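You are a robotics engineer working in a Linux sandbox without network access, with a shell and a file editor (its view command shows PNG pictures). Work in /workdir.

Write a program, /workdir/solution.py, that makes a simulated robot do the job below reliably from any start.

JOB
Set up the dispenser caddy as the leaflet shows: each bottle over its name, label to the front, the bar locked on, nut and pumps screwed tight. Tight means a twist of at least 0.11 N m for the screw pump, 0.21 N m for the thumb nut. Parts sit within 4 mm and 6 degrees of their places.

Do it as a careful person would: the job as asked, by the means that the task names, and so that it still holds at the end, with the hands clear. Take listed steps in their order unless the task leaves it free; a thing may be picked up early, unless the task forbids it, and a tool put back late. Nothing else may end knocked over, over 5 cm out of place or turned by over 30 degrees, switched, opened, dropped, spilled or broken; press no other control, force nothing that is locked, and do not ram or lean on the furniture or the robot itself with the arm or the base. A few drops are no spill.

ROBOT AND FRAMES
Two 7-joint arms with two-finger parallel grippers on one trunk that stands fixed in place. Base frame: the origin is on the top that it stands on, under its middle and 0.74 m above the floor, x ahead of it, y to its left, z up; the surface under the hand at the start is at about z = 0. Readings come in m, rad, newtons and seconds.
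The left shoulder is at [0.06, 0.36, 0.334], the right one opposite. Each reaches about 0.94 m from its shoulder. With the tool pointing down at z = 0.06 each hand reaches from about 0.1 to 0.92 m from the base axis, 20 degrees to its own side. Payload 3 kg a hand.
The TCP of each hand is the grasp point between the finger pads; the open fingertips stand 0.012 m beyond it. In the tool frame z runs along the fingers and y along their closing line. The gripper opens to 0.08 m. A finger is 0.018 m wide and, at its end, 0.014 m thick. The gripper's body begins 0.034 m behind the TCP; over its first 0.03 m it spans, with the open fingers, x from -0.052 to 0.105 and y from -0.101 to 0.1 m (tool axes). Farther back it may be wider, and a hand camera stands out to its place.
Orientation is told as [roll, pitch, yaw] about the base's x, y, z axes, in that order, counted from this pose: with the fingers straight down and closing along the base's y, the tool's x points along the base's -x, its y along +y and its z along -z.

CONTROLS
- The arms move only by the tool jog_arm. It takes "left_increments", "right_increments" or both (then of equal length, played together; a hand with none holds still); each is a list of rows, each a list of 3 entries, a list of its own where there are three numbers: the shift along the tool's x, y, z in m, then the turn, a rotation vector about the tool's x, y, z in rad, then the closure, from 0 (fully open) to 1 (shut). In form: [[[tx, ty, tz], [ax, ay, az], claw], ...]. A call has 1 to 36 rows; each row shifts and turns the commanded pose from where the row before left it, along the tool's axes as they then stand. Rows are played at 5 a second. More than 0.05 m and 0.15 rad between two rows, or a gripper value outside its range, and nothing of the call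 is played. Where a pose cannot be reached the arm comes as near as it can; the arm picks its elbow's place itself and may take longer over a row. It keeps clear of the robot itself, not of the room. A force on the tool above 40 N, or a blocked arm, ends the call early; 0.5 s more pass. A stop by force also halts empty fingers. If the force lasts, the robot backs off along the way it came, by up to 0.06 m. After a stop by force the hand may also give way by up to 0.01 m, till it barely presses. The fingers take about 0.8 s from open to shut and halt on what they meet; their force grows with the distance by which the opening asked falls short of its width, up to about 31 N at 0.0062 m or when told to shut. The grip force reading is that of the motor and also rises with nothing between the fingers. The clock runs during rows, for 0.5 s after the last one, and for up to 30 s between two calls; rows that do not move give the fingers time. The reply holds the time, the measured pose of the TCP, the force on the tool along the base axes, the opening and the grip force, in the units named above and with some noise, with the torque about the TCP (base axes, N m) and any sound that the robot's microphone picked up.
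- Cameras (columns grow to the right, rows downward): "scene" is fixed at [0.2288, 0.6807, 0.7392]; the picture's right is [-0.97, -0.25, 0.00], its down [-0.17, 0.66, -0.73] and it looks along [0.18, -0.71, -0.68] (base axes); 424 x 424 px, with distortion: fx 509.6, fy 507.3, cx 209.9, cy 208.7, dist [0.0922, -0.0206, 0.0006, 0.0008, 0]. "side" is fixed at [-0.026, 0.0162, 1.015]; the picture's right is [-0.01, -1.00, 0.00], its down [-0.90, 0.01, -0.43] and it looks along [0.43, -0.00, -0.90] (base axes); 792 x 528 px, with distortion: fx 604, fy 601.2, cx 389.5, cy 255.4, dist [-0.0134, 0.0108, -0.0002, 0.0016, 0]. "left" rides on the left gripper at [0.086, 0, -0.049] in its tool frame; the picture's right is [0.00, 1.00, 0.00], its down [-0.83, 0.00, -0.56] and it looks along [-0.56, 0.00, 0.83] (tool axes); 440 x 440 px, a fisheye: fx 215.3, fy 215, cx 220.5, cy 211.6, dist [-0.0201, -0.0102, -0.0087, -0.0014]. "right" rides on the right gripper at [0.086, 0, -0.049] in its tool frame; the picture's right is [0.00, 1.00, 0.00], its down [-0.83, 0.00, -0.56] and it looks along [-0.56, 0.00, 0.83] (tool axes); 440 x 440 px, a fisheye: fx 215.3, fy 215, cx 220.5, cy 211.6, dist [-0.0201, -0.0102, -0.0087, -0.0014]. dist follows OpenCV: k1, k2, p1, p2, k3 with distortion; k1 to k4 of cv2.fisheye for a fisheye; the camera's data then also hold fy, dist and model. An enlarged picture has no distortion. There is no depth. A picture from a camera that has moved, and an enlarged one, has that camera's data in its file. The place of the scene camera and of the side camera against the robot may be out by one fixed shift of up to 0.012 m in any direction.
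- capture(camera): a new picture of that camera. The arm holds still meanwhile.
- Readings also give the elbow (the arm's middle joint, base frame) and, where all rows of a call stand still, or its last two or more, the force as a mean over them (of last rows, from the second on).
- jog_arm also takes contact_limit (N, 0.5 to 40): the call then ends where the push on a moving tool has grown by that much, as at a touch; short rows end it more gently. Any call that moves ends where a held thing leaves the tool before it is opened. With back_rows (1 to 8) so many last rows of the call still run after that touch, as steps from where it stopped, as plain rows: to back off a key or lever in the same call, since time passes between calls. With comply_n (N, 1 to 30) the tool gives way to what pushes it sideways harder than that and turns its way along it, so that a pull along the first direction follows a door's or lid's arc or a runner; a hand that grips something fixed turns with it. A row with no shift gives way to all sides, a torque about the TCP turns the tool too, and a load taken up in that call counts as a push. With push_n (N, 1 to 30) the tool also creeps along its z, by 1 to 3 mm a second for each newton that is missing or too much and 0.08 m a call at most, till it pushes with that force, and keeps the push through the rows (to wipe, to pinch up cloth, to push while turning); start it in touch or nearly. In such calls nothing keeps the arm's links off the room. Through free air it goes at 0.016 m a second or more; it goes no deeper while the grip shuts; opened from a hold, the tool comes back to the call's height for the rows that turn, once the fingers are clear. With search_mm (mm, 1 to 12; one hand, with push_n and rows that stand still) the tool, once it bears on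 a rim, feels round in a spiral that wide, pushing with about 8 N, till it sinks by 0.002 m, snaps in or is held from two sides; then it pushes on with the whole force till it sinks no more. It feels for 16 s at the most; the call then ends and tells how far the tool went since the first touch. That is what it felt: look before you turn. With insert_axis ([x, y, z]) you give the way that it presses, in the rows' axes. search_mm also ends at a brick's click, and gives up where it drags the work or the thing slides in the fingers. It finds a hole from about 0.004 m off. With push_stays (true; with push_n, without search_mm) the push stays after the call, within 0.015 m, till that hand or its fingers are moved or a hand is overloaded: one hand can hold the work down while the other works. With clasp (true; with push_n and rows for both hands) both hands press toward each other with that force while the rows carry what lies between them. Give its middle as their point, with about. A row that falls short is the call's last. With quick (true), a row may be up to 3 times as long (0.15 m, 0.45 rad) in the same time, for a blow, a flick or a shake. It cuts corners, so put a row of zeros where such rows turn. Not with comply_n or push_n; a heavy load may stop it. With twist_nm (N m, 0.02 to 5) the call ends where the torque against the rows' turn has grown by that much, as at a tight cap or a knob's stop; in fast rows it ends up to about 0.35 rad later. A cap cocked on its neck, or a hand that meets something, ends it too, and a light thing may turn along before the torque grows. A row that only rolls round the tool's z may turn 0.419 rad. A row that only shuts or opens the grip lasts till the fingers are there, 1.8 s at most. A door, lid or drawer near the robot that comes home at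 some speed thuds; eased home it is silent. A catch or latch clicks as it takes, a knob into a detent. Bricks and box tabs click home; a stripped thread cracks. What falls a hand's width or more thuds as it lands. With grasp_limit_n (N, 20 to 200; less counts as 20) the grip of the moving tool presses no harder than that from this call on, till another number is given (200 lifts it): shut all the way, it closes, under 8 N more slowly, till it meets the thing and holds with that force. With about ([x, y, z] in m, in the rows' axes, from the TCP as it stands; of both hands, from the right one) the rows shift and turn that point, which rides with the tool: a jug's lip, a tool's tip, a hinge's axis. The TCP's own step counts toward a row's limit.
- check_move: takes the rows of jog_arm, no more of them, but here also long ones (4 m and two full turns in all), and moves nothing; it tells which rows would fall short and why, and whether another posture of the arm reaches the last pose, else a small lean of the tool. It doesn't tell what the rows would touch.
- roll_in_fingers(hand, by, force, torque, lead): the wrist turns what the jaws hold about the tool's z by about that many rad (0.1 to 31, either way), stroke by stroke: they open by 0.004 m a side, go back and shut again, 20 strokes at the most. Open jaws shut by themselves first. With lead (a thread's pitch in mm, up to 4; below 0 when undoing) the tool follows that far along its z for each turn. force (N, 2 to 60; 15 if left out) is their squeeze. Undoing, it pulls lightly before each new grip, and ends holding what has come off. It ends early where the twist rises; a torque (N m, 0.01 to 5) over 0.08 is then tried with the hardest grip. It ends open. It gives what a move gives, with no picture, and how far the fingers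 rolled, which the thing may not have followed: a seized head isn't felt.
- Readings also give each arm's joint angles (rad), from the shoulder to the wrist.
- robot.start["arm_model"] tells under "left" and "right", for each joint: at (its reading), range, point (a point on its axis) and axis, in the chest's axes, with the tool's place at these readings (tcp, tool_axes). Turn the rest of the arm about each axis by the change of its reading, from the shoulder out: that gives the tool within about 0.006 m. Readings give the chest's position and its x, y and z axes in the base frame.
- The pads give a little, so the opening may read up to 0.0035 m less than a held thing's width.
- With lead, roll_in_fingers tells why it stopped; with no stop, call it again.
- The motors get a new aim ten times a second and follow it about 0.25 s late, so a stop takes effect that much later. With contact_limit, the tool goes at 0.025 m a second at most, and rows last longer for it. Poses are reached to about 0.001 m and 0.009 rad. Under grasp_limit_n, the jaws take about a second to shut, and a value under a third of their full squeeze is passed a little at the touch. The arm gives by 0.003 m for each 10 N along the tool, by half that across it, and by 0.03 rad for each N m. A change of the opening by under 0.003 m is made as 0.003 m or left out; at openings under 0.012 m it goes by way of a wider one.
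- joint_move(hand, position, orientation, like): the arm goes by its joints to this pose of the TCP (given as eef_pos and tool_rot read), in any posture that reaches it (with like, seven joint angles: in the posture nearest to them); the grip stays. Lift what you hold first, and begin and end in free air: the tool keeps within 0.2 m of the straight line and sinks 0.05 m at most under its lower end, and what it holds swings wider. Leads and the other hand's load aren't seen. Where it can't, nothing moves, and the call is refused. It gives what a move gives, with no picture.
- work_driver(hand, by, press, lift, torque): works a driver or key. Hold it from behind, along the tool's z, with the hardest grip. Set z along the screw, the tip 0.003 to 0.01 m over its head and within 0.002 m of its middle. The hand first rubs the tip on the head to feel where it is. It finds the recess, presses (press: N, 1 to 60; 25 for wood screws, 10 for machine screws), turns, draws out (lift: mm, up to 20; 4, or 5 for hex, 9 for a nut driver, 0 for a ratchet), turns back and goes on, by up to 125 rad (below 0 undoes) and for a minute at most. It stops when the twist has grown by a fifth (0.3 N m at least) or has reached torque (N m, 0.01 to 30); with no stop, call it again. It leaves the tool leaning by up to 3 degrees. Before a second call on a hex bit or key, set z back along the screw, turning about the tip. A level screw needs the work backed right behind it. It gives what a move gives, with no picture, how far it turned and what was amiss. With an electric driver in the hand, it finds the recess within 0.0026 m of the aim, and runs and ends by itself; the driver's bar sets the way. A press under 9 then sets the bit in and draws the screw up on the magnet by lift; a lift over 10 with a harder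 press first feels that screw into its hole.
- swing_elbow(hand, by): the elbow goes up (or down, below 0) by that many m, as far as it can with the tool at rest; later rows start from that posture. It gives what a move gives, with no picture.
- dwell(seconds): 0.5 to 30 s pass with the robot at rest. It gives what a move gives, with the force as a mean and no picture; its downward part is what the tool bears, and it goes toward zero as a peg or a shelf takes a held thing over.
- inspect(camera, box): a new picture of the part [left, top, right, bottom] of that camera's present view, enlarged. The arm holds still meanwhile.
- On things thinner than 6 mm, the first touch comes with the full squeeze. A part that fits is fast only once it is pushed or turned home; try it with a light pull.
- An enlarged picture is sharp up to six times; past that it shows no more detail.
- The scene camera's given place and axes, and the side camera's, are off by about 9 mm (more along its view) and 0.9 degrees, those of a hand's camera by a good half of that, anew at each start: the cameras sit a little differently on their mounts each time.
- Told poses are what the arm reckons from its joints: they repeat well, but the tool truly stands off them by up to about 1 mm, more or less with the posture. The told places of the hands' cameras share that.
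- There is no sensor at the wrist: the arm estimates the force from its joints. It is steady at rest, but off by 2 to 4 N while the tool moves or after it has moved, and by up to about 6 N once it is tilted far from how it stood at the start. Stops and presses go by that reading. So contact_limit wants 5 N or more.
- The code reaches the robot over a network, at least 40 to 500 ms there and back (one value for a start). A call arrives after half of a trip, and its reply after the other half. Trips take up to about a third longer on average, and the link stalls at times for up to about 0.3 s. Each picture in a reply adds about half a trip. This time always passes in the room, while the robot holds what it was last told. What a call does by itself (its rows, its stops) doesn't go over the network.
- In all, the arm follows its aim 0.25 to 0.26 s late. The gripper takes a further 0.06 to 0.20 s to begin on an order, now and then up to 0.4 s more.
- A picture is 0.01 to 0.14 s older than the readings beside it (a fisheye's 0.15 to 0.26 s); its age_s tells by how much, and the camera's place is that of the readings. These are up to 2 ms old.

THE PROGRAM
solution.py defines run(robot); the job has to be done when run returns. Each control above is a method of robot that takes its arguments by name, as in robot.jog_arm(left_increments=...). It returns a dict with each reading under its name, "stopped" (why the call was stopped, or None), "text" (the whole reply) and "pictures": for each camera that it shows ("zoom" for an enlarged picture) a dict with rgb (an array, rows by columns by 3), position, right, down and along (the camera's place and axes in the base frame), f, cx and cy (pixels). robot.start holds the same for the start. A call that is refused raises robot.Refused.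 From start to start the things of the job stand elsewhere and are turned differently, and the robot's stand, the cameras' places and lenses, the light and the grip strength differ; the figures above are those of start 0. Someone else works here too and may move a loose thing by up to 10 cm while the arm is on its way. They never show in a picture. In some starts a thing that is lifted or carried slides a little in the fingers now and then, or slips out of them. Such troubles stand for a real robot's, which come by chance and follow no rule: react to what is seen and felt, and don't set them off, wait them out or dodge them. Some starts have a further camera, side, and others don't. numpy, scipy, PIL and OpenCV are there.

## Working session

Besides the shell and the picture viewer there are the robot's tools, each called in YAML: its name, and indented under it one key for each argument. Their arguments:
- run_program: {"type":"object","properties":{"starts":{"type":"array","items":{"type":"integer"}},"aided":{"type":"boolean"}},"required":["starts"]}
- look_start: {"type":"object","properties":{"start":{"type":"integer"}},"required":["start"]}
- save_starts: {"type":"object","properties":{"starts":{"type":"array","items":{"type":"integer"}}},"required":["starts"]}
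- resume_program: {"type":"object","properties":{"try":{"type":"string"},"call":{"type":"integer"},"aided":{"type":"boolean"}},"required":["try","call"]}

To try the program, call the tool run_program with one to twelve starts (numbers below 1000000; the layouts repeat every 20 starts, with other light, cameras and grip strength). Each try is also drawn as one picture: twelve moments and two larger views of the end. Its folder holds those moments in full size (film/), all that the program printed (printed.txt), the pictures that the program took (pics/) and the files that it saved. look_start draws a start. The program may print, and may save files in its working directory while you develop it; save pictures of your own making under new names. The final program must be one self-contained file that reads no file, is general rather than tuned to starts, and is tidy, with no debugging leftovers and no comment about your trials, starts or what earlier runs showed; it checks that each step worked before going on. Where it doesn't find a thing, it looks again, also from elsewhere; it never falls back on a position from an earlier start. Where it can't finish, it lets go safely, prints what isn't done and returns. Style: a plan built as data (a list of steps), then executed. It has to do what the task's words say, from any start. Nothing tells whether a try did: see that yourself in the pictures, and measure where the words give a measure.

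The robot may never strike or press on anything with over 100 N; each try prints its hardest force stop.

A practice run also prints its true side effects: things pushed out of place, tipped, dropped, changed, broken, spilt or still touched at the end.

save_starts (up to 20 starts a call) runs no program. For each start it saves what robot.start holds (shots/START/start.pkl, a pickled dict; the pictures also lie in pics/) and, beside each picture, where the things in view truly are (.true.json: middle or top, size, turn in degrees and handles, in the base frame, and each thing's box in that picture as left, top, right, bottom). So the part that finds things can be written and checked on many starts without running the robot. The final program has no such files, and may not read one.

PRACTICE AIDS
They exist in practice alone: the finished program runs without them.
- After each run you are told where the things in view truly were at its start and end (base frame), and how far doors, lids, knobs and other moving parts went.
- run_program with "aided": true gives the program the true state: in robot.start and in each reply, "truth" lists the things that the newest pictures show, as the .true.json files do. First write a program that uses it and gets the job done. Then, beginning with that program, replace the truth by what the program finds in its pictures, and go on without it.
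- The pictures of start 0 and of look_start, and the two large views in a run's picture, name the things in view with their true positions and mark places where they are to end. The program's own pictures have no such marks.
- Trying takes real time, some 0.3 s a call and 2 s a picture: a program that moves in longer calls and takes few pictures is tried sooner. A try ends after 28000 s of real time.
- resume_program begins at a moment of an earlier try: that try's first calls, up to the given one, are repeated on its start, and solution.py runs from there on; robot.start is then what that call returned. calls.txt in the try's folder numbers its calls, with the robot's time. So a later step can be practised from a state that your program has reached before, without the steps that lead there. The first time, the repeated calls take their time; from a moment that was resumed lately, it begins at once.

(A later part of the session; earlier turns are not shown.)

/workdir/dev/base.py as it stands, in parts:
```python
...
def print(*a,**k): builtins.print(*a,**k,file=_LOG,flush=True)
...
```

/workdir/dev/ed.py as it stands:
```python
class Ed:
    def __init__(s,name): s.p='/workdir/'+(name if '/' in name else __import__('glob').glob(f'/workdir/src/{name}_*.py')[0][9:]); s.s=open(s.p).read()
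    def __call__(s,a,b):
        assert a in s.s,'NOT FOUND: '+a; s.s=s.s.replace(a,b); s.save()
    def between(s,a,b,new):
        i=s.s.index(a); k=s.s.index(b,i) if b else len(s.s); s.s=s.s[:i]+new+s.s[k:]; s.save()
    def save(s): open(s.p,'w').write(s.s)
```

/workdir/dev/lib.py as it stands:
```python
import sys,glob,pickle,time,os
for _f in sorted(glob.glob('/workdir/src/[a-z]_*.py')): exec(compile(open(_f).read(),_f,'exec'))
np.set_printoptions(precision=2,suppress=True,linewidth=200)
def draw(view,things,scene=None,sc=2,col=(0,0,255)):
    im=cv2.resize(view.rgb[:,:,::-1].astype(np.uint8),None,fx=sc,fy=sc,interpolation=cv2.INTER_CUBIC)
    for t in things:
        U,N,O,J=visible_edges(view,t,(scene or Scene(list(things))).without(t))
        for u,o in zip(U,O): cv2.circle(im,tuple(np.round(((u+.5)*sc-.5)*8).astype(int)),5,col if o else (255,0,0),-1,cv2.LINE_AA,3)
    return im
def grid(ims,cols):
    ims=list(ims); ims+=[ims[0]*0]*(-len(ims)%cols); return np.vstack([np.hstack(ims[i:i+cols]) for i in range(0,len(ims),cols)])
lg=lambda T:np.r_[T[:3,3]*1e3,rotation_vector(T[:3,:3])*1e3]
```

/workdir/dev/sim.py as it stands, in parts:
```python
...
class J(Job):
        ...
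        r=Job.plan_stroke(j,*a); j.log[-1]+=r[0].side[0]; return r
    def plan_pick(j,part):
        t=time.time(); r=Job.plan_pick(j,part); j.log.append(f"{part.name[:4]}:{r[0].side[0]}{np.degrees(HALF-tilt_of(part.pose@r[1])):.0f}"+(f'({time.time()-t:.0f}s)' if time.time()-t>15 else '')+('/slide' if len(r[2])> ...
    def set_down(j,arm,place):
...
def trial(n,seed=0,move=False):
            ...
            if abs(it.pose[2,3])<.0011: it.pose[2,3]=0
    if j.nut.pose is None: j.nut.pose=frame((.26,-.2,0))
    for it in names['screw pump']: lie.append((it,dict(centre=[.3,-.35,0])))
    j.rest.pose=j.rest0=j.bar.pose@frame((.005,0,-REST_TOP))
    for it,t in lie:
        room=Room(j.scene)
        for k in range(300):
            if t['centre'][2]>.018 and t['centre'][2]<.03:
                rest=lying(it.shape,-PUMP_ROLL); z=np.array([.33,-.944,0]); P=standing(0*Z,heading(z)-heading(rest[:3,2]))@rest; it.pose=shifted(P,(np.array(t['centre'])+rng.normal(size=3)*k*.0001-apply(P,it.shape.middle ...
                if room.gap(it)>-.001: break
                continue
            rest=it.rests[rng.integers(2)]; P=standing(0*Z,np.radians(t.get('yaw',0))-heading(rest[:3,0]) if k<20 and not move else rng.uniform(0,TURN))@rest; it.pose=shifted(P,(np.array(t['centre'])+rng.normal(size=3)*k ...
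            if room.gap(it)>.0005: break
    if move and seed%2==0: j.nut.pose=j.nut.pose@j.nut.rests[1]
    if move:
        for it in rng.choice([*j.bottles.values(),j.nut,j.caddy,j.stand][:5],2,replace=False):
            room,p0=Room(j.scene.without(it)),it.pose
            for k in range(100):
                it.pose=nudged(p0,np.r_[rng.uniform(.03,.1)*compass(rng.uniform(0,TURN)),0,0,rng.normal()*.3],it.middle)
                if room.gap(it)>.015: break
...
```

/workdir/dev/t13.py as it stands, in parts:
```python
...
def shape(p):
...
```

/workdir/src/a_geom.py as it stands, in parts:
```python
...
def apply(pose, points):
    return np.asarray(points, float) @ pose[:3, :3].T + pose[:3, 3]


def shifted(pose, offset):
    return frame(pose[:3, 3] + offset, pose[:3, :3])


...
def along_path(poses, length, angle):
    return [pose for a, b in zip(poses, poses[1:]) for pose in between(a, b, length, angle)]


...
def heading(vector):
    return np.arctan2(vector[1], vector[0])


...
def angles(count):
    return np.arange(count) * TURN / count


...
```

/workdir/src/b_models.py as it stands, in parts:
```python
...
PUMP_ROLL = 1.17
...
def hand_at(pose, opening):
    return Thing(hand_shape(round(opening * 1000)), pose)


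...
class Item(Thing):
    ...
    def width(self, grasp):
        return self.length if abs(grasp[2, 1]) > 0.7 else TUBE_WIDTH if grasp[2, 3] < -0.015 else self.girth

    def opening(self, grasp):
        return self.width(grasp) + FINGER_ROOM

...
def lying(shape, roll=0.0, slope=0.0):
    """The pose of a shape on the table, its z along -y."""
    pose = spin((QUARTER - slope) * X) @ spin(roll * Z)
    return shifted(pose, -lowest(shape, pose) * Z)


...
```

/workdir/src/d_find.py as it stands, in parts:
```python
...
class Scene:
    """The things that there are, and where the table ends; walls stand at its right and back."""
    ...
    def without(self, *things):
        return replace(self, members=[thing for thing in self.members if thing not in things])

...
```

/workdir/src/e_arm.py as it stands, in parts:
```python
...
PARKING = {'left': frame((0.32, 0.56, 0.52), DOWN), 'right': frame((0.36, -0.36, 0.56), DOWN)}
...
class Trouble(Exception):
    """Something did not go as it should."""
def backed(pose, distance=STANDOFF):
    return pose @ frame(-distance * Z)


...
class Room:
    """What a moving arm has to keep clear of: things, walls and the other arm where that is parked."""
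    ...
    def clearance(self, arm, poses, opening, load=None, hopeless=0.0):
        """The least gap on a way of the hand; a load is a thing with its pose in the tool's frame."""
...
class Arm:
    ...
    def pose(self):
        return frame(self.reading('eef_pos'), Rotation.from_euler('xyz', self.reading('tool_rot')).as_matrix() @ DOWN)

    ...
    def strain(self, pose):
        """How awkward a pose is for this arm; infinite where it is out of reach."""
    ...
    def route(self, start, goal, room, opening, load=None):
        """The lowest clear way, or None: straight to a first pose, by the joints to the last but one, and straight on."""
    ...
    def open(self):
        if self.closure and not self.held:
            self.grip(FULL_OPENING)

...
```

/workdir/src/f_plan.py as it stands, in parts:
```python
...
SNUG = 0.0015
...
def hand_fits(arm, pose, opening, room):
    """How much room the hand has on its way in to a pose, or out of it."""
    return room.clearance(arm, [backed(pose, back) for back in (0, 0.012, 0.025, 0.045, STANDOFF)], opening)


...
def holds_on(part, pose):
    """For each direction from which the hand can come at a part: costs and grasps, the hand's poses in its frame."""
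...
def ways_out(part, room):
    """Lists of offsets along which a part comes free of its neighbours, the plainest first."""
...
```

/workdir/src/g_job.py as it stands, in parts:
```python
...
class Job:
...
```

```bash
cd /workdir/dev && cat > /tmp/e1.py <<'EOF'
from ed import Ed
f=Ed('f'); g=Ed('g')
f('''def holds_on(part, pose):
    """For each direction''','''def holds_on(part, pose, fineness=1):
    """For each direction''')
f("""    first = heading(up) if part.sides > 4 and abs(up[2]) < 0.98 else 0.0
    for side, lean in itertools.product(first + angles(part.sides), angles(24)):""",
"""    first = heading(up) if part.sides > 4 and abs(up[2]) < 0.98 else 0.0
    sides = angles(part.sides * fineness if part.sides > 4 else part.sides)
    for side, lean in itertools.product(first + sides, angles(24 * fineness)):""")
g('''    def plan_pick(self, part):
        """Arm, grasp and way out for taking a part so that it can go to the best kind of place."""
        room, rest = Room(self.scene), Room(self.scene.without(part))
        holds, ways = holds_on(part, part.pose), list(itertools.islice(ways_out(part, rest), 5))
''','''    def plan_pick(self, part, fineness=1):
        """Arm, grasp and way out for taking a part so that it can go to the best kind of place."""
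        room, rest = Room(self.scene), Room(self.scene.without(part))
        holds, ways = holds_on(part, part.pose, fineness), list(itertools.islice(ways_out(part, rest), 5))
''')
g("""        raise Trouble(f'there is no way to take the {part.name} and put it down')""",
"""        if fineness == 1:
            return self.plan_pick(part, 3)
        raise Trouble(f'there is no way to take the {part.name} and put it down')""")
EOF
PYTHONPATH=. python3 /tmp/e1.py
python3 - <<'EOF'
s=open('sim.py').read()
s=s.replace("""    def plan_pick(j,part):
        t=time.time(); r=Job.plan_pick(j,part);""","""    def plan_pick(j,part,f=1):
        if f>1: j.log.append('FINE'); return Job.plan_pick(j,part,f)
        t=time.time(); r=Job.plan_pick(j,part); gp=hand_fits(r[0],part.pose@r[1],part.opening(r[1]),Room(j.scene)); j.log+=[f'[{gp*1e3:.1f}]']*(gp<.003);""")
open('sim.py','w').write(s)
EOF
export OMP_NUM_THREADS=1; (timeout 500 python3 sim.py 19 > /tmp/a.txt 2>&1 & timeout 500 python3 sim.py 0 > /tmp/b.txt 2>&1; wait); cat /tmp/a.txt /tmp/b.txt | cut -c1-400
```

```text
Traceback (most recent call last):
  File "/workdir/dev/sim.py", line 95, in <module>
    for n in map(int,A): j=trial(n,seed,seed>0)
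                           ~~~~~^^^^^^^^^^^^^^^
  File "/workdir/dev/sim.py", line 90, in trial
    for names in step.names: getattr(j,step.action.__name__)(*names)
                             ~~~~~~~~~~~~~~~~~~~~~~~~~~~~~~~^^^^^^^^
  File "/workdir/src/g_job.py", line 406, in seat_bottle
    self.seat(self.bottles[name])
    ~~~~~~~~~^^^^^^^^^^^^^^^^^^^^
  File "/workdir/src/g_job.py", line 403, in seat
    self.fit_in(self.bring(lambda: part), part.goals[0].offset)
                ~~~~~~~~~~^^^^^^^^^^^^^^
  File "/workdir/src/g_job.py", line 343, in bring
    arm, grasp, way_out = self.plan_pick(part)
                          ~~~~~~~~~~~~~~^^^^^^
  File "/workdir/dev/sim.py", line 51, in plan_pick
    t=time.time(); r=Job.plan_pick(j,part); gp=hand_fits(r[0],part.pose@r[1],part.opening(r[1]),Room(j.scene)); j.log+=[f'[{gp*1e3:.1f}]']*(gp<.003); j.log.append(f"{part.name[:4]}:{r[0].side[0]}{np.degrees(HALF-tilt_of(part.pose@r[1])):.0f}"+(f'({time.time()-t:.0f}s)' if time.time()-t>15 else '')+('/slide' if len(r[2])>1 else '')+('/LEN' if abs(r[1][2,1])>.7 else '/TUBE' if r[1][2,3]<-.015 else '
                                                                                                                       ~~~~~~~~~~~~~~~~~~~^^~~~~~~~~
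TypeError: can't multiply sequence by non-int of type 'numpy.bool'
Traceback (most recent call last):
  File "/workdir/dev/sim.py", line 95, in <module>
    for n in map(int,A): j=trial(n,seed,seed>0)
                           ~~~~~^^^^^^^^^^^^^^^
  File "/workdir/dev/sim.py", line 90, in trial
    for names in step.names: getattr(j,step.action.__name__)(*names)
                             ~~~~~~~~~~~~~~~~~~~~~~~~~~~~~~~^^^^^^^^
  File "/workdir/src/g_job.py", line 406, in seat_bottle
    self.seat(self.bottles[name])
    ~~~~~~~~~^^^^^^^^^^^^^^^^^^^^
  File "/workdir/src/g_job.py", line 403, in seat
    self.fit_in(self.bring(lambda: part), part.goals[0].offset)
                ~~~~~~~~~~^^^^^^^^^^^^^^
  File "/workdir/src/g_job.py", line 343, in bring
    arm, grasp, way_out = self.plan_pick(part)
                          ~~~~~~~~~~~~~~^^^^^^
  File "/workdir/dev/sim.py", line 51, in plan_pick
    t=time.time(); r=Job.plan_pick(j,part); gp=hand_fits(r[0],part.pose@r[1],part.opening(r[1]),Room(j.scene)); j.log+=[f'[{gp*1e3:.1f}]']*(gp<.003); j.log.append(f"{part.name[:4]}:{r[0].side[0]}{np.degrees(HALF-tilt_of(part.pose@r[1])):.0f}"+(f'({time.time()-t:.0f}s)' if time.time()-t>15 else '')+('/slide' if len(r[2])>1 else '')+('/LEN' if abs(r[1][2,1])>.7 else '/TUBE' if r[1][2,3]<-.015 else '
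                                                                                                                       ~~~~~~~~~~~~~~~~~~~^^~~~~~~~~
TypeError: can't multiply sequence by non-int of type 'numpy.bool'
```

```bash
cd /workdir/dev && sed -i 's/\]\*(gp<.003)/]*int(gp<.003)/' sim.py; export OMP_NUM_THREADS=1; (timeout 500 python3 sim.py 19 > /tmp/a.txt 2>&1 & timeout 500 python3 sim.py 0 > /tmp/b.txt 2>&1; wait); cat /tmp/a.txt /tmp/b.txt | cut -c1-400
```

```text
19 OK 44s calls 400 wall 0.08 sham:l30>cadd30 cond:r15>cadd15 body:l0>cadd0 bar:l0>cadd0 FINE nut:l15(24s)>cadd15l pump:r15>cadd15rllll pump:r15>cadd15rrrrr pump:r45>cadd45rrrrr
0 TROUBLE screw a pump tight on the: there is no way to take the pump and put it down 48s calls 373 wall 0.09 sham:l0>cadd0 cond:r30>cadd30 body:l0>cadd0 [1.5] bar:l0>cadd0 nut:l15>cadd15l pump:r0>cadd0rllll pump:r30>pump60 pump:r0>cadd0rllll FINE
```

```bash
cd /workdir/dev && cat > d2.py <<'EOF'
import sys,collections; __name__='x'; exec(open('sim.py').read())
def diag(j,part):
    room=Room(j.scene); rest=Room(j.scene.without(part)); holds=holds_on(part,part.pose,3); R=[]; ways=list(itertools.islice(ways_out(part,rest),5))
    print(part.name,part.pose[:3,3],part.pose[:3,2],part.pose[:3,0], 'gap',rest.gap(part),[[o.round(3).tolist() for o in w[1:2]] for w in ways])
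    rooms={getattr(t,'name','body'):Room(Scene([t])) for t in j.scene.things}
    for arm in j.arms:
        for grp in holds:
            for c,g in grp:
                hand=part.pose@g
                if arm.strain(hand)<np.inf: R.append((hand_fits(arm,hand,part.opening(g),room),arm,g))
    print(len(R),sum(r[0]>SNUG for r in R))
    for gap,arm,g in sorted(R,key=lambda r:-r[0])[:14]:
        hand=part.pose@g; G=sorted((round(min(r.gap(hand_at(backed(hand,b),part.opening(g))) for b in (0,.025,.07))*1e3,1),n) for n,r in rooms.items())[:3]
        W=[round(rest.clearance(arm,along_path([shifted(hand,o) for o in [0*Z]+w],.012,1),part.width(g))*1e3,1) for w in ways]
        print(round(gap*1e3,1),arm.side,g[:3,3].round(3).tolist(),hand[:3,2].round(2).tolist(),hand[:3,0].round(2).tolist(),G,W,arm.route(PARKING[arm.side],backed(hand),room,part.opening(g)) is not None)
o=J.plan_pick
def pp(j,part,f=1):
    if f>1: diag(j,part); raise Trouble('x')
    return o(j,part)
J.plan_pick=pp
for n in map(int,sys.argv[1:]): j=trial(n)
EOF
OMP_NUM_THREADS=1 timeout 550 python3 d2.py 0 | sed 's/np.float64//g' | cut -c1-260
```

```text
pump [ 0.41 -0.17  0.02] [ 0.33 -0.94  0.  ] [ 0.37  0.13 -0.92] gap 1.3874469474896983e-06 []
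8664 9
3.1 right [-0.009, -0.001, -0.052] [0.52, -0.0, -0.85] [0.24, -0.96, 0.15] [((3.1), 'pump stand'), ((4.5), 'caddy'), ((5.5), 'pump')] [] True
2.7 right [-0.009, -0.001, -0.033] [0.56, -0.17, -0.81] [0.15, -0.94, 0.3] [((2.7), 'pump stand'), ((5.5), 'pump'), ((10.6), 'caddy')] [] True
2.5 left [-0.009, -0.001, -0.033] [0.56, -0.17, -0.81] [-0.15, 0.94, -0.3] [((2.5), 'pump stand'), ((5.5), 'pump'), ((10.6), 'caddy')] [] True
1.9 right [-0.005, -0.001, -0.068] [0.44, 0.25, -0.86] [0.37, -0.93, -0.08] [((1.9), 'pump stand'), ((3.8), 'caddy'), ((5.5), 'pump')] [] True
1.9 right [-0.009, -0.001, -0.067] [0.44, 0.25, -0.86] [0.37, -0.93, -0.08] [((1.9), 'pump stand'), ((4.7), 'caddy'), ((5.5), 'pump')] [] True
1.9 right [-0.002, -0.0, -0.068] [0.44, 0.25, -0.86] [0.37, -0.93, -0.08] [((1.9), 'pump stand'), ((3.8), 'caddy'), ((5.5), 'pump')] [] True
1.8 left [-0.009, -0.001, -0.052] [0.52, -0.0, -0.85] [-0.24, 0.96, -0.15] [((1.8), 'pump stand'), ((4.5), 'caddy'), ((5.5), 'pump')] [] True
1.6 right [-0.009, -0.001, -0.068] [0.47, 0.16, -0.87] [0.33, -0.94, 0.0] [((1.6), 'caddy'), ((2.9), 'pump stand'), ((5.5), 'pump')] [] True
1.5 right [-0.005, -0.001, -0.051] [0.52, -0.0, -0.85] [0.24, -0.96, 0.15] [((1.5), 'pump stand'), ((4.5), 'caddy'), ((5.5), 'pump')] [] True
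1.3 left [-0.009, -0.001, -0.052] [0.54, -0.08, -0.84] [-0.2, 0.95, -0.22] [((1.3), 'caddy'), ((3.4), 'pump stand'), ((5.5), 'pump')] [] True
1.3 right [-0.009, -0.001, -0.052] [0.54, -0.08, -0.84] [0.2, -0.95, 0.22] [((1.3), 'caddy'), ((5.5), 'pump'), ((6.1), 'pump stand')] [] True
0.9 right [-0.009, -0.001, -0.051] [0.5, 0.08, -0.86] [0.29, -0.95, 0.08] [((0.9), 'pump stand'), ((5.5), 'pump'), ((8.3), 'caddy')] [] True
0.9 right [-0.002, -0.0, -0.05] [0.5, 0.08, -0.86] [0.29, -0.95, 0.08] [((0.9), 'pump stand'), ((5.5), 'pump'), ((8.3), 'caddy')] [] True
0.9 right [-0.005, -0.001, -0.05] [0.5, 0.08, -0.86] [0.29, -0.95, 0.08] [((0.9), 'pump stand'), ((5.5), 'pump'), ((8.3), 'caddy')] [] True
0 TROUBLE screw a pump tight on the: x 44s calls 373 wall 0.09 sham:l0>cadd0 cond:r30>cadd30 body:l0>cadd0 [1.5] bar:l0>cadd0 nut:l15>cadd15l pump:r0>cadd0rllll pump:r30>pump60 pump:r0>cadd0rllll
```

```bash
cd /workdir/dev && python3 - <<'EOF'
s=open('sim.py').read()
s=s.replace("rng.normal(size=3)*k*.0001-apply(P,it.shape.middle))","rng.normal(size=3)*k*.0001-apply(P,(it.shape.low+it.shape.high)/2))").replace("rng.normal(size=3)*k*.0004-apply(P,it.shape.middle))","rng.normal(size=3)*k*.0004-apply(P,(it.shape.low+it.shape.high)/2))")
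s=s.replace("rest=lying(it.shape,-PUMP_ROLL); z=","rest=lying(it.shape,PUMP_ROLL*float(os.environ.get('SG',-1))); z=")
open('sim.py','w').write(s)
EOF
export OMP_NUM_THREADS=1; (SG=1 timeout 550 python3 d2.py 0 > /tmp/a.txt 2>&1 & SG=-1 timeout 550 python3 d2.py 0 > /tmp/b.txt 2>&1; wait); cat /tmp/a.txt /tmp/b.txt | sed 's/np.float64//g' | cut -c1-260
```

```text
0 OK 41s calls 473 wall 0.07 sham:l0>cadd0 cond:r30>cadd30 body:l0>cadd0 [1.5] bar:l0>cadd0 nut:l15>cadd15l pump:r0>cadd0rllll pump:r30>pump60 pump:r0>cadd0rllll pump:r30/slide/TUBE>TABLE30 pump:r30>pump60 pump:r0>cadd0rrrrr
pump [ 0.42 -0.16  0.02] [ 0.33 -0.94  0.  ] [ 0.37  0.13 -0.92] gap 3.602311864615848e-06 []
8564 1
2.1 right [-0.009, -0.001, -0.033] [0.56, -0.17, -0.81] [0.15, -0.94, 0.3] [((2.1), 'pump stand'), ((5.5), 'pump'), ((9.2), 'caddy')] [] True
-0.3 right [-0.002, -0.0, -0.068] [0.41, 0.33, -0.85] [0.41, -0.9, -0.15] [((-5.0), 'pump stand'), ((3.2), 'caddy'), ((5.5), 'pump')] [] True
-0.4 left [-0.005, -0.001, -0.067] [0.37, 0.4, -0.84] [0.44, -0.87, -0.22] [((-6.6), 'pump stand'), ((5.5), 'pump'), ((7.3), 'caddy')] [] True
-0.4 right [-0.005, -0.001, -0.067] [0.37, 0.4, -0.84] [0.44, -0.87, -0.22] [((-6.6), 'pump stand'), ((5.5), 'pump'), ((7.3), 'caddy')] [] False
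-1.1 right [-0.009, 0.0, -0.033] [0.42, -0.22, -0.88] [0.2, -0.93, 0.32] [((-1.1), 'pump stand'), ((3.2), 'caddy'), ((5.5), 'pump')] [] True
-1.5 left [-0.005, -0.001, -0.067] [0.41, 0.33, -0.85] [0.41, -0.9, -0.15] [((-5.0), 'pump stand'), ((3.7), 'caddy'), ((5.5), 'pump')] [] True
-1.5 right [-0.005, -0.001, -0.067] [0.41, 0.33, -0.85] [0.41, -0.9, -0.15] [((-5.0), 'pump stand'), ((3.7), 'caddy'), ((5.5), 'pump')] [] True
-1.9 right [-0.009, -0.001, -0.032] [0.54, -0.08, -0.84] [0.2, -0.95, 0.22] [((-1.9), 'pump stand'), ((5.5), 'pump'), ((15.6), 'caddy')] [] True
-1.9 left [-0.009, -0.001, -0.052] [0.54, -0.08, -0.84] [-0.2, 0.95, -0.22] [((-1.9), 'caddy'), ((-0.7), 'pump stand'), ((5.5), 'pump')] [] True
-1.9 right [-0.009, -0.001, -0.052] [0.54, -0.08, -0.84] [0.2, -0.95, 0.22] [((-1.9), 'caddy'), ((1.1), 'pump stand'), ((5.5), 'pump')] [] True
-1.9 right [-0.005, -0.001, -0.051] [0.54, -0.08, -0.84] [0.2, -0.95, 0.22] [((-1.9), 'caddy'), ((-0.6), 'pump stand'), ((5.5), 'pump')] [] True
-2.0 left [-0.005, -0.001, -0.051] [0.54, -0.08, -0.84] [-0.2, 0.95, -0.22] [((-2.0), 'pump stand'), ((-1.9), 'caddy'), ((5.5), 'pump')] [] True
-2.1 right [-0.009, 0.002, -0.033] [0.27, -0.27, -0.93] [0.25, -0.91, 0.34] [((-2.1), 'caddy'), ((-0.8), 'pump stand'), ((5.6), 'pump')] [] True
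-2.1 left [-0.009, -0.001, -0.068] [0.47, 0.16, -0.87] [-0.33, 0.94, -0.0] [((-2.1), 'caddy'), ((-0.2), 'pump stand'), ((5.5), 'pump')] [] True
0 TROUBLE screw a pump tight on the: x 44s calls 370 wall 0.09 sham:l0>cadd0 cond:r30>cadd30 body:l0>cadd0 [1.5] bar:l0>cadd0 nut:l15>cadd15l pump:r0>cadd0rllll pump:r30>pump60 pump:r0>cadd0rllll
```

```bash
cd /workdir && for s in 3 18 13 2 10 9; do echo "== $s"; awk '/PICK nut/{p=1} p{print} /SET nut/{p=0}' runs/028_start$s/log.txt | grep -E "PICK|refit nut|refit caddy|CONTACT|SET" | sed 's/stops so far: [0-9]* | //' | cut -c18-170 | head -16; done
```

```text
== 3
 PICK nut left spot[ 0.   0.6 16.9] z[-0.   -0.26 -0.97] x[ 0.    0.97 -0.26] out [ 2.  2. 30.]
  refit nut s0.9 m0.89 o0.63 d [-1.2 -0.4 -0. ] [ 0.   0.  -6.3] [167.6 -89.   -0. ] y-52 t5.4 err[ 0.5 -0.4 -0.5] dy-138 T0
  refit nut s0.5 m0.95 o0.51 d [ 1.1 -3.6 -1.8] [11.1  2.  -9.9] [432.1   7.9 149.3] y3 t11.1 err[ 1.2 -6.1 -2.4] dy-148 T5
  refit caddy s0.7 m0.80 o0.82 d [ 0.7 -1.4  0. ] [ 0.   0.  -0.1] [405.2 119.   -0. ] y-77 t0.0 err[ 1.2 -1.   1. ] dy0 T0
  refit nut s0.0 m0.95 o0.48 d [-0.   0.   0.1] [ 0. -0. -0.] [430.8  10.3 126.8] y13 t0.2 err[ 1.8 -5.8 -0.7] dy-148 T6
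  refit caddy s0.4 m0.48 o0.66 d [ 0.1 -0.7  0. ] [0. 0. 0.] [405.4 118.2  -0. ] y-77 t0.0 err[ 1.4 -1.8  1. ] dy0 T0
    > jog_arm l [0.4288, 0.0155, 0.1329] [-0.4, 1.2, 0.2] stopped in row 17 (left hand): CONTACT
  refit nut s-0.0 m0.93 o0.47 d [-0.1 -0.1  0.2] [ 0.  0. -0.] [431.3   8.8 127.3] y13 t0.4 err[ 1.4 -5.2 -1.2] dy-148 T7
  refit caddy s0.4 m0.47 o0.62 d [-0.1 -0.5  0. ] [0.  0.  0.1] [405.3 117.7  -0. ] y-77 t0.0 err[ 1.3 -2.3  1. ] dy0 T0
    > jog_arm l [0.4298, 0.0159, 0.1335] [0.0, 0.5, 0.0] stopped in row 16 (left hand): CONTACT
  refit nut s0.0 m0.95 o0.50 d [ 0.1 -0.1  0.1] [ 0.  0. -0.] [432.9   9.1 126.8] y13 t0.1 err[ 1.9 -5.9 -0.7] dy-148 T7
  refit caddy s0.4 m0.46 o0.65 d [-0.1 -0.5  0. ] [0.  0.  0.1] [405.3 117.7  -0. ] y-77 t0.0 err[ 1.3 -2.3  1. ] dy0 T0
    > jog_arm l [0.4292, 0.0183, 0.1344] [-0.1, 0.6, 0.0] stopped in row 14 (left hand): CONTACT
  refit nut s0.0 m0.94 o0.50 d [-0.  -0.1  0.2] [ 0. -0. -0.] [431.7  10.  127. ] y13 t0.1 err[ 1.8 -6.  -0.5] dy-148 T7
  refit caddy s0.4 m0.48 o0.61 d [-0.1 -0.7  0. ] [0.  0.  0.2] [405.3 117.6  -0. ] y-77 t0.0 err[ 1.3 -2.4  1. ] dy0 T0
    > jog_arm l [0.4279, 0.0179, 0.1342] [0.1, 1.0, -0.5] stopped in row 14 (left hand): CONTACT
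== 18
 PICK nut right spot[-0.  -0.6 16.9] z[ 0.    0.26 -0.97] x[0.   0.97 0.26] out [ 0.  0. 30.]
  refit nut s0.8 m0.85 o0.73 d [-2.  -0.7  0. ] [0.  0.  9.1] [ 297.  -211.2    0. ] y110 t0.0 err[-1.   0.8 -0.5] dy-124 T0
  refit nut s0.9 m0.92 o0.63 d [-0.4 -0.4  0.5] [0. 0. 0.] [389.7 -91.2 151. ] y-105 t0.3 err[ 0.7 -0.2  0.5] dy-124 T0
  refit caddy s0.5 m0.70 o0.78 d [ 0.  -0.5  0. ] [0.  0.  0.1] [419.1  16.8   0. ] y-105 t0.0 err[0.1 0.8 1. ] dy-0 T0
  refit nut s0.7 m0.96 o0.69 d [ 0.1 -0.1  0.3] [0.2 0.9 4.5] [389.2 -91.2 128.1] y-101 t1.2 err[ 0.5 -0.3  0.6] dy-121 T0
  refit caddy s0.4 m0.66 o0.80 d [-0.2 -0.1  0. ] [ 0.  0. -0.] [418.9  16.7   0. ] y-105 t0.0 err[-0.1  0.7  1. ] dy-0 T0
    > jog_arm r [0.3893, -0.0912, 0.1327] [3.0, 0.1, -0.7] stopped in row 14 (right hand): CONTACT
  refit nut s0.7 m0.95 o0.79 d [-0.4  0.3 -0.1] [ 0.6  1.7 -0. ] [388.  -91.4 127.1] y-105 t1.6 err[ 0.2 -0.5  0.6] dy-120 T1
  refit caddy s0.4 m0.68 o0.79 d [ 0. -0.  0.] [ 0.   0.  -0.1] [418.9  16.7   0. ] y-105 t0.0 err[-0.1  0.7  1. ] dy-0 T0
    > jog_arm r [0.3905, -0.0907, 0.1333] [2.1, 1.2, 1.2] stopped in row 12 (right hand): CONTACT
  refit nut s0.6 m0.94 o0.80 d [-0.2  0.2 -0.1] [ 0.4  1.1 -0. ] [390.5 -91.6 127.6] y-105 t1.5 err[ 0.8 -0.7  1.1] dy-120 T1
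  refit caddy s0.4 m0.66 o0.80 d [-0.  0.  0.] [ 0.   0.  -0.1] [418.9  16.7   0. ] y-105 t0.0 err[-0.1  0.7  1. ] dy-0 T0
    > jog_arm r [0.3897, -0.0883, 0.135] [1.8, 2.4, 0.4] stopped in row 11 (right hand): CONTACT
  refit nut s0.7 m0.96 o0.77 d [ 0.1 -0.2  0.2] [ 0.1  0.4 -0. ] [390.4 -89.6 127.3] y-105 t0.1 err[ 0.4 -0.5  0.8] dy-120 T1
  refit caddy s0.4 m0.66 o0.79 d [0.2 0.2 0. ] [ 0.   0.  -0.1] [419.   16.9   0. ] y-105 t0.0 err[0.  0.9 1. ] dy-0 T0
    > jog_arm r [0.3876, -0.0894, 0.1348] [1.4, 0.4, 0.5] stopped in row 12 (right hand): CONTACT
== 13
 PICK nut right spot[ 0.3  0.6 16.9] z[-0.13 -0.22 -0.97] x[-0.48 -0.84  0.26] out [ 0.  0. 30.]
  refit nut s0.8 m0.86 o0.60 d [-0.9  0.   0. ] [0. 0. 0.] [ 304.2 -215.7    0. ] y-34 t0.0 err[ 0.2 -0.7 -0.5] dy30 T0
  refit nut s0.8 m0.92 o0.70 d [-0.3 -0.2  0. ] [3.9 2.  7.8] [344.9 -94.1 150.7] y69 t4.5 err[ 0.3 -0.8  0.2] dy38 T0
  refit caddy s0.4 m0.67 o0.71 d [-0.1  0.2  0. ] [ 0.   0.  -0.1] [399.    4.1   0. ] y-119 t0.0 err[-1.   0.1  1. ] dy1 T0
  refit nut s0.5 m0.95 o0.69 d [ 0.5 -0.7  0.5] [-1.  -0.4 -0. ] [345.2 -94.4 127.3] y61 t1.5 err[ 0.1 -1.1  0.8] dy37 T5
  refit caddy s0.4 m0.65 o0.70 d [-0.2  0.4  0. ] [0. 0. 0.] [398.8   4.6   0. ] y-119 t0.0 err[-1.2  0.6  1. ] dy1 T0
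    > jog_arm r [0.3434, -0.0923, 0.1289] [-0.6, -0.8, 0.6] stopped in row 17 (right hand): CONTACT
 SET nut True z 1.6 on caddy
== 2
 PICK nut left spot[ 0.   0.  14.5] z[ 0.  0. -1.] x[-1.  0.  0.] out [ 0.  0. 30.]
  refit nut s0.9 m0.88 o0.61 d [-0.5  0.7  0. ] [0. 0. 0.] [ 259.1 -173.1    0. ] y-33 t0.0 err[ 0.1 -0.1 -0.5] dy81 T0
  refit nut s0.6 m0.84 o0.57 d [0.1 0.4 0.1] [0. 0. 0.] [410.6 -44.9 151.5] y169 t0.2 err[-0.5  0.  -0. ] dy80 T0
  refit caddy s0.5 m0.71 o0.72 d [ 0.  -0.4  0. ] [ 0.   0.  -0.4] [431.2  64.4   0. ] y-101 t0.0 err[-0.8 -0.6  1. ] dy-0 T0
  refit nut s0.8 m0.89 o0.58 d [ 0.1 -0.  -0.1] [0. 0. 0.] [409.5 -45.4 126.9] y169 t0.2 err[-0.4 -0.4  0.4] dy81 T0
  refit caddy s0.4 m0.70 o0.73 d [0.1 0.1 0. ] [ 0.   0.  -0.1] [431.4  64.5   0. ] y-101 t0.0 err[-0.6 -0.5  1. ] dy-0 T0
    > jog_arm l [0.4087, -0.0454, 0.1265] [-2.0, -1.2, 2.1] stopped in row 16 (left hand): CONTACT
 SET nut True z 1.0 on caddy
== 10
 PICK nut right spot[-0.6  0.  16.9] z[ 0.26  0.   -0.97] x[-0.97  0.   -0.26] out [ 0.  0. 30.]
  refit nut s0.9 m0.90 o0.55 d [ 1.1 -0.1  0. ] [0. 0. 0.] [213.5 -15.3   0. ] y178 t0.0 err[ 0.5 -0.3 -0.5] dy-112 T0
  refit nut s0.4 m0.72 o0.62 d [-0.2  0.4  0.4] [-0.  0.  0.] [302.8 227.1 151.2] y122 t0.2 err[-0.2  0.1 -0.3] dy-112 T1
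  refit caddy s0.7 m0.78 o0.70 d [-0.2  0.4  0. ] [ 0.   0.  -0.4] [361.5 131.9   0. ] y121 t0.0 err[-0.5  0.9  1. ] dy0 T0
  refit nut s0.5 m0.72 o0.61 d [-0.2  0.1  0. ] [-0.  0.  0.] [303.6 228.4 127.2] y121 t0.2 err[ 0.5 -0.6  0.7] dy-113 T0
  refit caddy s0.5 m0.67 o0.68 d [ 0.3 -0.6  0. ] [0.  0.  0.1] [361.8 131.2   0. ] y121 t0.0 err[-0.2  0.2  1. ] dy0 T0
    > jog_arm r [0.3048, 0.2258, 0.1282] [3.0, 0.1, -0.7] stopped in row 16 (right hand): CONTACT
 SET nut True z 1.3 on caddy
== 9
 PICK nut left spot[-4.1  2.4 22.7] z[ 0.43 -0.25 -0.87] x[-0.75  0.43 -0.5 ] out [ 0.  0. 30.]
  refit nut s0.9 m0.88 o0.51 d [ 0.2 -0.6  0. ] [0. 0. 0.] [ 162.5 -230.     0. ] y-60 t0.0 err[ 1.5 -1.  -0.5] dy52 T0
  refit nut s-0.1 m0.90 o0.54 d [-0.1 -0.3  0.6] [ 0. -0. -0.] [ 317.3 -121.6  151.4] y-117 t0.2 err[ 0.3 -0.6 -0.1] dy51 T1
  refit caddy s0.4 m0.68 o0.80 d [ 0.2 -0.7  0. ] [ 0.   0.  -0.1] [369.5 -23.4   0. ] y-117 t0.0 err[-0.5 -1.4  1. ] dy1 T0
  refit nut s-0.1 m0.90 o0.57 d [-0.  -0.2 -0.2] [ 0. -0.  0.] [ 317.8 -123.7  127.1] y-117 t0.3 err[ 0.7 -0.7 -0.4] dy51 T0
  refit caddy s0.4 m0.67 o0.75 d [ 0.1 -0.2  0. ] [ 0.   0.  -0.2] [369.5 -23.6   0. ] y-118 t0.0 err[-0.5 -1.6  1. ] dy0 T0
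    > jog_arm l [0.3216, -0.1195, 0.1394] [-0.7, 1.5, -1.9] stopped in row 13 (left hand): CONTACT
  refit nut s-0.1 m0.90 o0.57 d [-0.1 -0.2  0.1] [ 0. -0.  0.] [ 316.9 -123.   127.3] y-118 t0.1 err[-0.1 -1.  -0.2] dy51 T1
  refit caddy s0.3 m0.67 o0.73 d [-0.   0.1  0. ] [ 0.   0.  -0.2] [369.5 -23.5   0. ] y-118 t0.0 err[-0.5 -1.5  1. ] dy0 T0
    > jog_arm l [0.3228, -0.1193, 0.1397] [-0.7, 0.9, 0.0] stopped in row 13 (left hand): CONTACT
  refit nut s-0.1 m0.90 o0.55 d [-0.  -0.1  0. ] [ 0. -0.  0.] [ 319.2 -122.7  127.1] y-118 t0.1 err[ 0.2 -0.7 -0.4] dy51 T1
  refit caddy s0.3 m0.68 o0.76 d [0.4 0.  0. ] [ 0.   0.  -0.1] [370.  -23.6   0. ] y-118 t0.0 err[-0.  -1.6  1. ] dy0 T0
    > jog_arm l [0.3216, -0.1183, 0.1347] [-2.4, 2.4, 1.9] stopped in row 16 (left hand): CONTACT
 SET nut True z 1.0 on caddy
```

```bash
cd /workdir && for s in 3 18; do echo "== $s"; awk '/PICK nut/{p=1} p{print} /TURN nut/{p=0}' runs/028_start$s/log.txt | grep -E "PICK|refit nut|locate|CONTACT|SET|##" | sed 's/stops so far: [0-9]* | //' | cut -c1-170 | tail -n +8 | head -24; done; cat dev/show.py
```

```text
== 3
[ 388   560  607]  refit nut s0.0 m0.95 o0.50 d [ 0.1 -0.1  0.1] [ 0.  0. -0.] [432.9   9.1 126.8] y13 t0.1 err[ 1.9 -5.9 -0.7] dy-148 T7
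[ 391   562  615]    > jog_arm l [0.4292, 0.0183, 0.1344] [-0.1, 0.6, 0.0] stopped in row 14 (left hand): CONTACT
[ 395   568  620]  refit nut s0.0 m0.94 o0.50 d [-0.  -0.1  0.2] [ 0. -0. -0.] [431.7  10.  127. ] y13 t0.1 err[ 1.8 -6.  -0.5] dy-148 T7
[ 399   572  629]    > jog_arm l [0.4279, 0.0179, 0.1342] [0.1, 1.0, -0.5] stopped in row 14 (left hand): CONTACT
[ 403   577  633]  refit nut s-0.0 m0.93 o0.49 d [-0.1 -0.1 -0. ] [ 0.  0. -0.] [429.8   9.7 126.9] y13 t0.1 err[ 1.9 -5.3 -1.6] dy-148 T7
[ 406   580  641]    > jog_arm l [0.4275, 0.017, 0.1342] [-0.8, -0.2, 0.9] stopped in row 14 (left hand): CONTACT
[ 410   586  645]  refit nut s0.0 m0.94 o0.50 d [ 0.1 -0.   0.2] [ 0.  0. -0.] [429.4   8.6 127.1] y13 t0.1 err[ 1.4 -5.5 -1.4] dy-148 T7
[ 413   588  655]    > jog_arm l [0.4289, 0.015, 0.1322] [0.3, 0.1, -1.4] stopped in row 17 (left hand): CONTACT
[ 417   595  659]  refit nut s-0.0 m0.93 o0.47 d [-0.  -0.  -0.2] [ 0.  0. -0.] [430.3   7.4 127.4] y13 t0.1 err[ 1.3 -5.6 -1.1] dy-147 T7
[ 421   598  668]    > jog_arm l [0.4293, 0.0146, 0.1293] [-0.9, -1.4, 1.0] stopped in row 18 (left hand): CONTACT
[ 421   602  668] SET nut True z 0.7 on caddy
[ 437   621  682]  locate nut v2 s0.6 m0.91 o0.65 sc11 [430.8  11.  110.6] y-83 t0.0 err[ 0.8 -0.  -0.9] dy120 T0
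== 18
[ 412   652  670]  refit nut s0.6 m0.94 o0.80 d [-0.2  0.2 -0.1] [ 0.4  1.1 -0. ] [390.5 -91.6 127.6] y-105 t1.5 err[ 0.8 -0.7  1.1] dy-120 T1
[ 416   656  677]    > jog_arm r [0.3897, -0.0883, 0.135] [1.8, 2.4, 0.4] stopped in row 11 (right hand): CONTACT
[ 420   662  682]  refit nut s0.7 m0.96 o0.77 d [ 0.1 -0.2  0.2] [ 0.1  0.4 -0. ] [390.4 -89.6 127.3] y-105 t0.1 err[ 0.4 -0.5  0.8] dy-120 T1
[ 424   666  690]    > jog_arm r [0.3876, -0.0894, 0.1348] [1.4, 0.4, 0.5] stopped in row 12 (right hand): CONTACT
[ 428   672  696]  refit nut s0.7 m0.93 o0.79 d [ 0.  -0.   0.4] [ 0.1  0.4 -0. ] [388.  -90.3 127.2] y-105 t0.5 err[ 0.1 -0.2  0.7] dy-120 T1
[ 432   676  703]    > jog_arm r [0.3866, -0.0907, 0.135] [3.5, 0.6, -0.3] stopped in row 12 (right hand): CONTACT
[ 436   682  708]  refit nut s0.7 m0.94 o0.71 d [-0.1 -0.1  0.1] [-0. -0.  0.] [386.9 -91.9 127. ] y-105 t0.4 err[-0.1  0.2  0.5] dy-120 T1
[ 440   686  716]    > jog_arm r [0.3895, -0.0913, 0.1332] [1.7, 2.2, -0.1] stopped in row 12 (right hand): CONTACT
[ 444   692  721]  refit nut s0.6 m0.94 o0.72 d [ 0.  -0.3  0.4] [ 0.2  0.4 -0. ] [389.6 -93.1 127.3] y-105 t0.4 err[ 0.6 -0.1  0.8] dy-120 T1
[ 447   696  729]    > jog_arm r [0.3896, -0.0917, 0.1283] [1.1, 1.3, -0.2] stopped in row 17 (right hand): CONTACT
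[ 447   700  729] SET nut True z 1.6 on caddy
[ 463   722  745]  locate nut v2 s0.4 m0.90 o0.64 sc7 [388.8 -91.4 110.6] y-104 t0.0 err[-1.2  0.6 -0.9] dy-119 T0
"""show.py RUN call... : zoom pictures (with true things drawn) -> v/a.png ; -r raw"""
import sys; sys.path.insert(0,'/workdir/dev')
from bench import *
A=sys.argv[1:]; raw='-r' in A; mark='-m' in A; A=[a for a in A if a[0]!='-']; run='/workdir/runs/'+A[0]; C=list(map(int,A[1:])); V,M=views_of(run,min(C)-6,max(C)+2); mounts(run,M); ims=[]
for c in C:
    v=max((v for v in V if v.i<=c),key=lambda v:v.i); w=v if raw or not v.detail else v.detail
    im=draw(w,[t for t in true_items(v.truth) if t.name!='leaflet'] if mark else [],sc=1); im=cv2.resize(im,(400,400),interpolation=cv2.INTER_AREA); cv2.putText(im,f'{v.i}{v.side[0]}',(3,14),0,.5,(0,255,255)); ims.append(im)
cv2.imwrite('/workdir/dev/v/a.png',grid(ims,min(4,len(ims))))
```

```bash
cd /workdir && grep -n "refit nut" runs/028_start3/log.txt | head -4 | cut -c1-60;  grep -n "refit nut" runs/028_start18/log.txt | head -4 | cut -c1-60; cd dev; cat bench.py | head -60
```

```text
71:[ 358   522  558]  refit nut s0.9 m0.89 o0.63 d [-1.2 -0.
72:[ 370   537  574]  refit nut s0.5 m0.95 o0.51 d [ 1.1 -3.
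74:[ 374   542  581]  refit nut s0.0 m0.95 o0.48 d [-0.   0.
77:[ 380   550  594]  refit nut s-0.0 m0.93 o0.47 d [-0.1 -0
80:[ 380   606  616]  refit nut s0.8 m0.85 o0.73 d [-2.  -0.
81:[ 392   625  636]  refit nut s0.9 m0.92 o0.63 d [-0.4 -0.
83:[ 396   630  642]  refit nut s0.7 m0.96 o0.69 d [ 0.1 -0.
86:[ 404   641  658]  refit nut s0.7 m0.95 o0.79 d [-0.4  0.
import sys,re; sys.path.insert(0,'/workdir/dev')
import t6
from t6 import *
MAKE={'dispenser caddy':lambda:Item(caddy_shape(),name='caddy'),'pump stand':lambda:Item(stand_shape(),name='stand'),'leaflet':lambda:Item(leaflet_shape(),name='leaflet'),
 'shampoo bottle':lambda:make_bottle('shampoo','brown'),'conditioner bottle':lambda:make_bottle('conditioner','green'),'body wash bottle':lambda:make_bottle('body wash','white'),'locking bar':make_bar,'thumb nut':make_nut,'screw pump':make_pump}
PROTO={k:f() for k,f in MAKE.items()}
def true_items(truth):
    out=[]
    for t in truth or []:
        if t['name'] in PROTO and t['tilt']<3:
            it=replace(PROTO[t['name']]); P=standing(0*Z,np.radians(t['yaw'])); it.pose=shifted(P,np.array(t['centre'])-apply(P,(it.shape.low+it.shape.high)/2))
            if abs(it.pose[2,3])<.0011: it.pose[2,3]=0
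            out.append(it)
    return out
def mounts(run,M):
    L=[l for l in open(run+'/log.txt') if '] calibrate' in l][-2:]
    for side,l in zip(('right','left'),L):
        a,b=[np.array(x.split(),float)*1e-3 for x in re.findall(r'\[([^\[\]]*)\]',l)[1:3]]; M[side].error=frame(a,rotation(b))
    return int(L[-1][1:5])
if __name__=='__main__':
    run=sys.argv[1]; V,M=views_of(run); n0=mounts(run,M); rng=np.random.default_rng(0); out=[]; body=robot_body()
    for v in V:
        if not v.detail or v.i<n0: continue
        items=true_items(v.truth); sc=Scene(body+items,.7,-.6,.72)
        for it in items:
            if it.name=='leaflet' or v.detail.sees(apply(it.pose,it.shape.skin[::7]),sc.without(it).things).mean()<.15 or np.linalg.norm(it.middle-v.eye)>.35: continue
            others=sc.without(it)
            for rep in range(2):
                p0=nudged(it.pose,np.r_[rng.normal(size=2)*.0018,0,0,0,rng.normal()*.004/it.shape.radius/2],it.middle)
                ev=Evidence(it.shape,it.middle,[v],others); c=[]
                starts=[p0,ev.climb(p0,RESTING)[1]]
                for s in starts:
                    th=Thing(it.shape,s); o,inf=fit_edges(th,[v],others,RESTING)
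                    c.append(dict(err=step_between(it.pose,th.pose,it.middle),d=step_between(p0,th.pose,it.middle),o=o,sup=ev.support(th.pose),inf=inf))
                out.append(dict(i=v.i,side=v.side,name=it.name,r=it.shape.radius,c=c,held=np.linalg.norm(it.middle-v.hand[:3,3])<.06))
    pickle.dump(out,open('/tmp/bench_%s.pkl'%os.path.basename(run),'wb')); print(len(out))
```

```bash
cd /workdir/dev; OMP_NUM_THREADS=1 python3 show.py 028_start3 358 370 374 380 388 395 410 417 && cp v/a.png v/b.png;  OMP_NUM_THREADS=1 python3 show.py 028_start18 380 392 396 404; python3 -c "
import cv2,numpy as np
cv2.imwrite('v/a.png',np.vstack([cv2.imread('v/b.png'),cv2.imread('v/a.png')]))"
```

```text
(no output)
```

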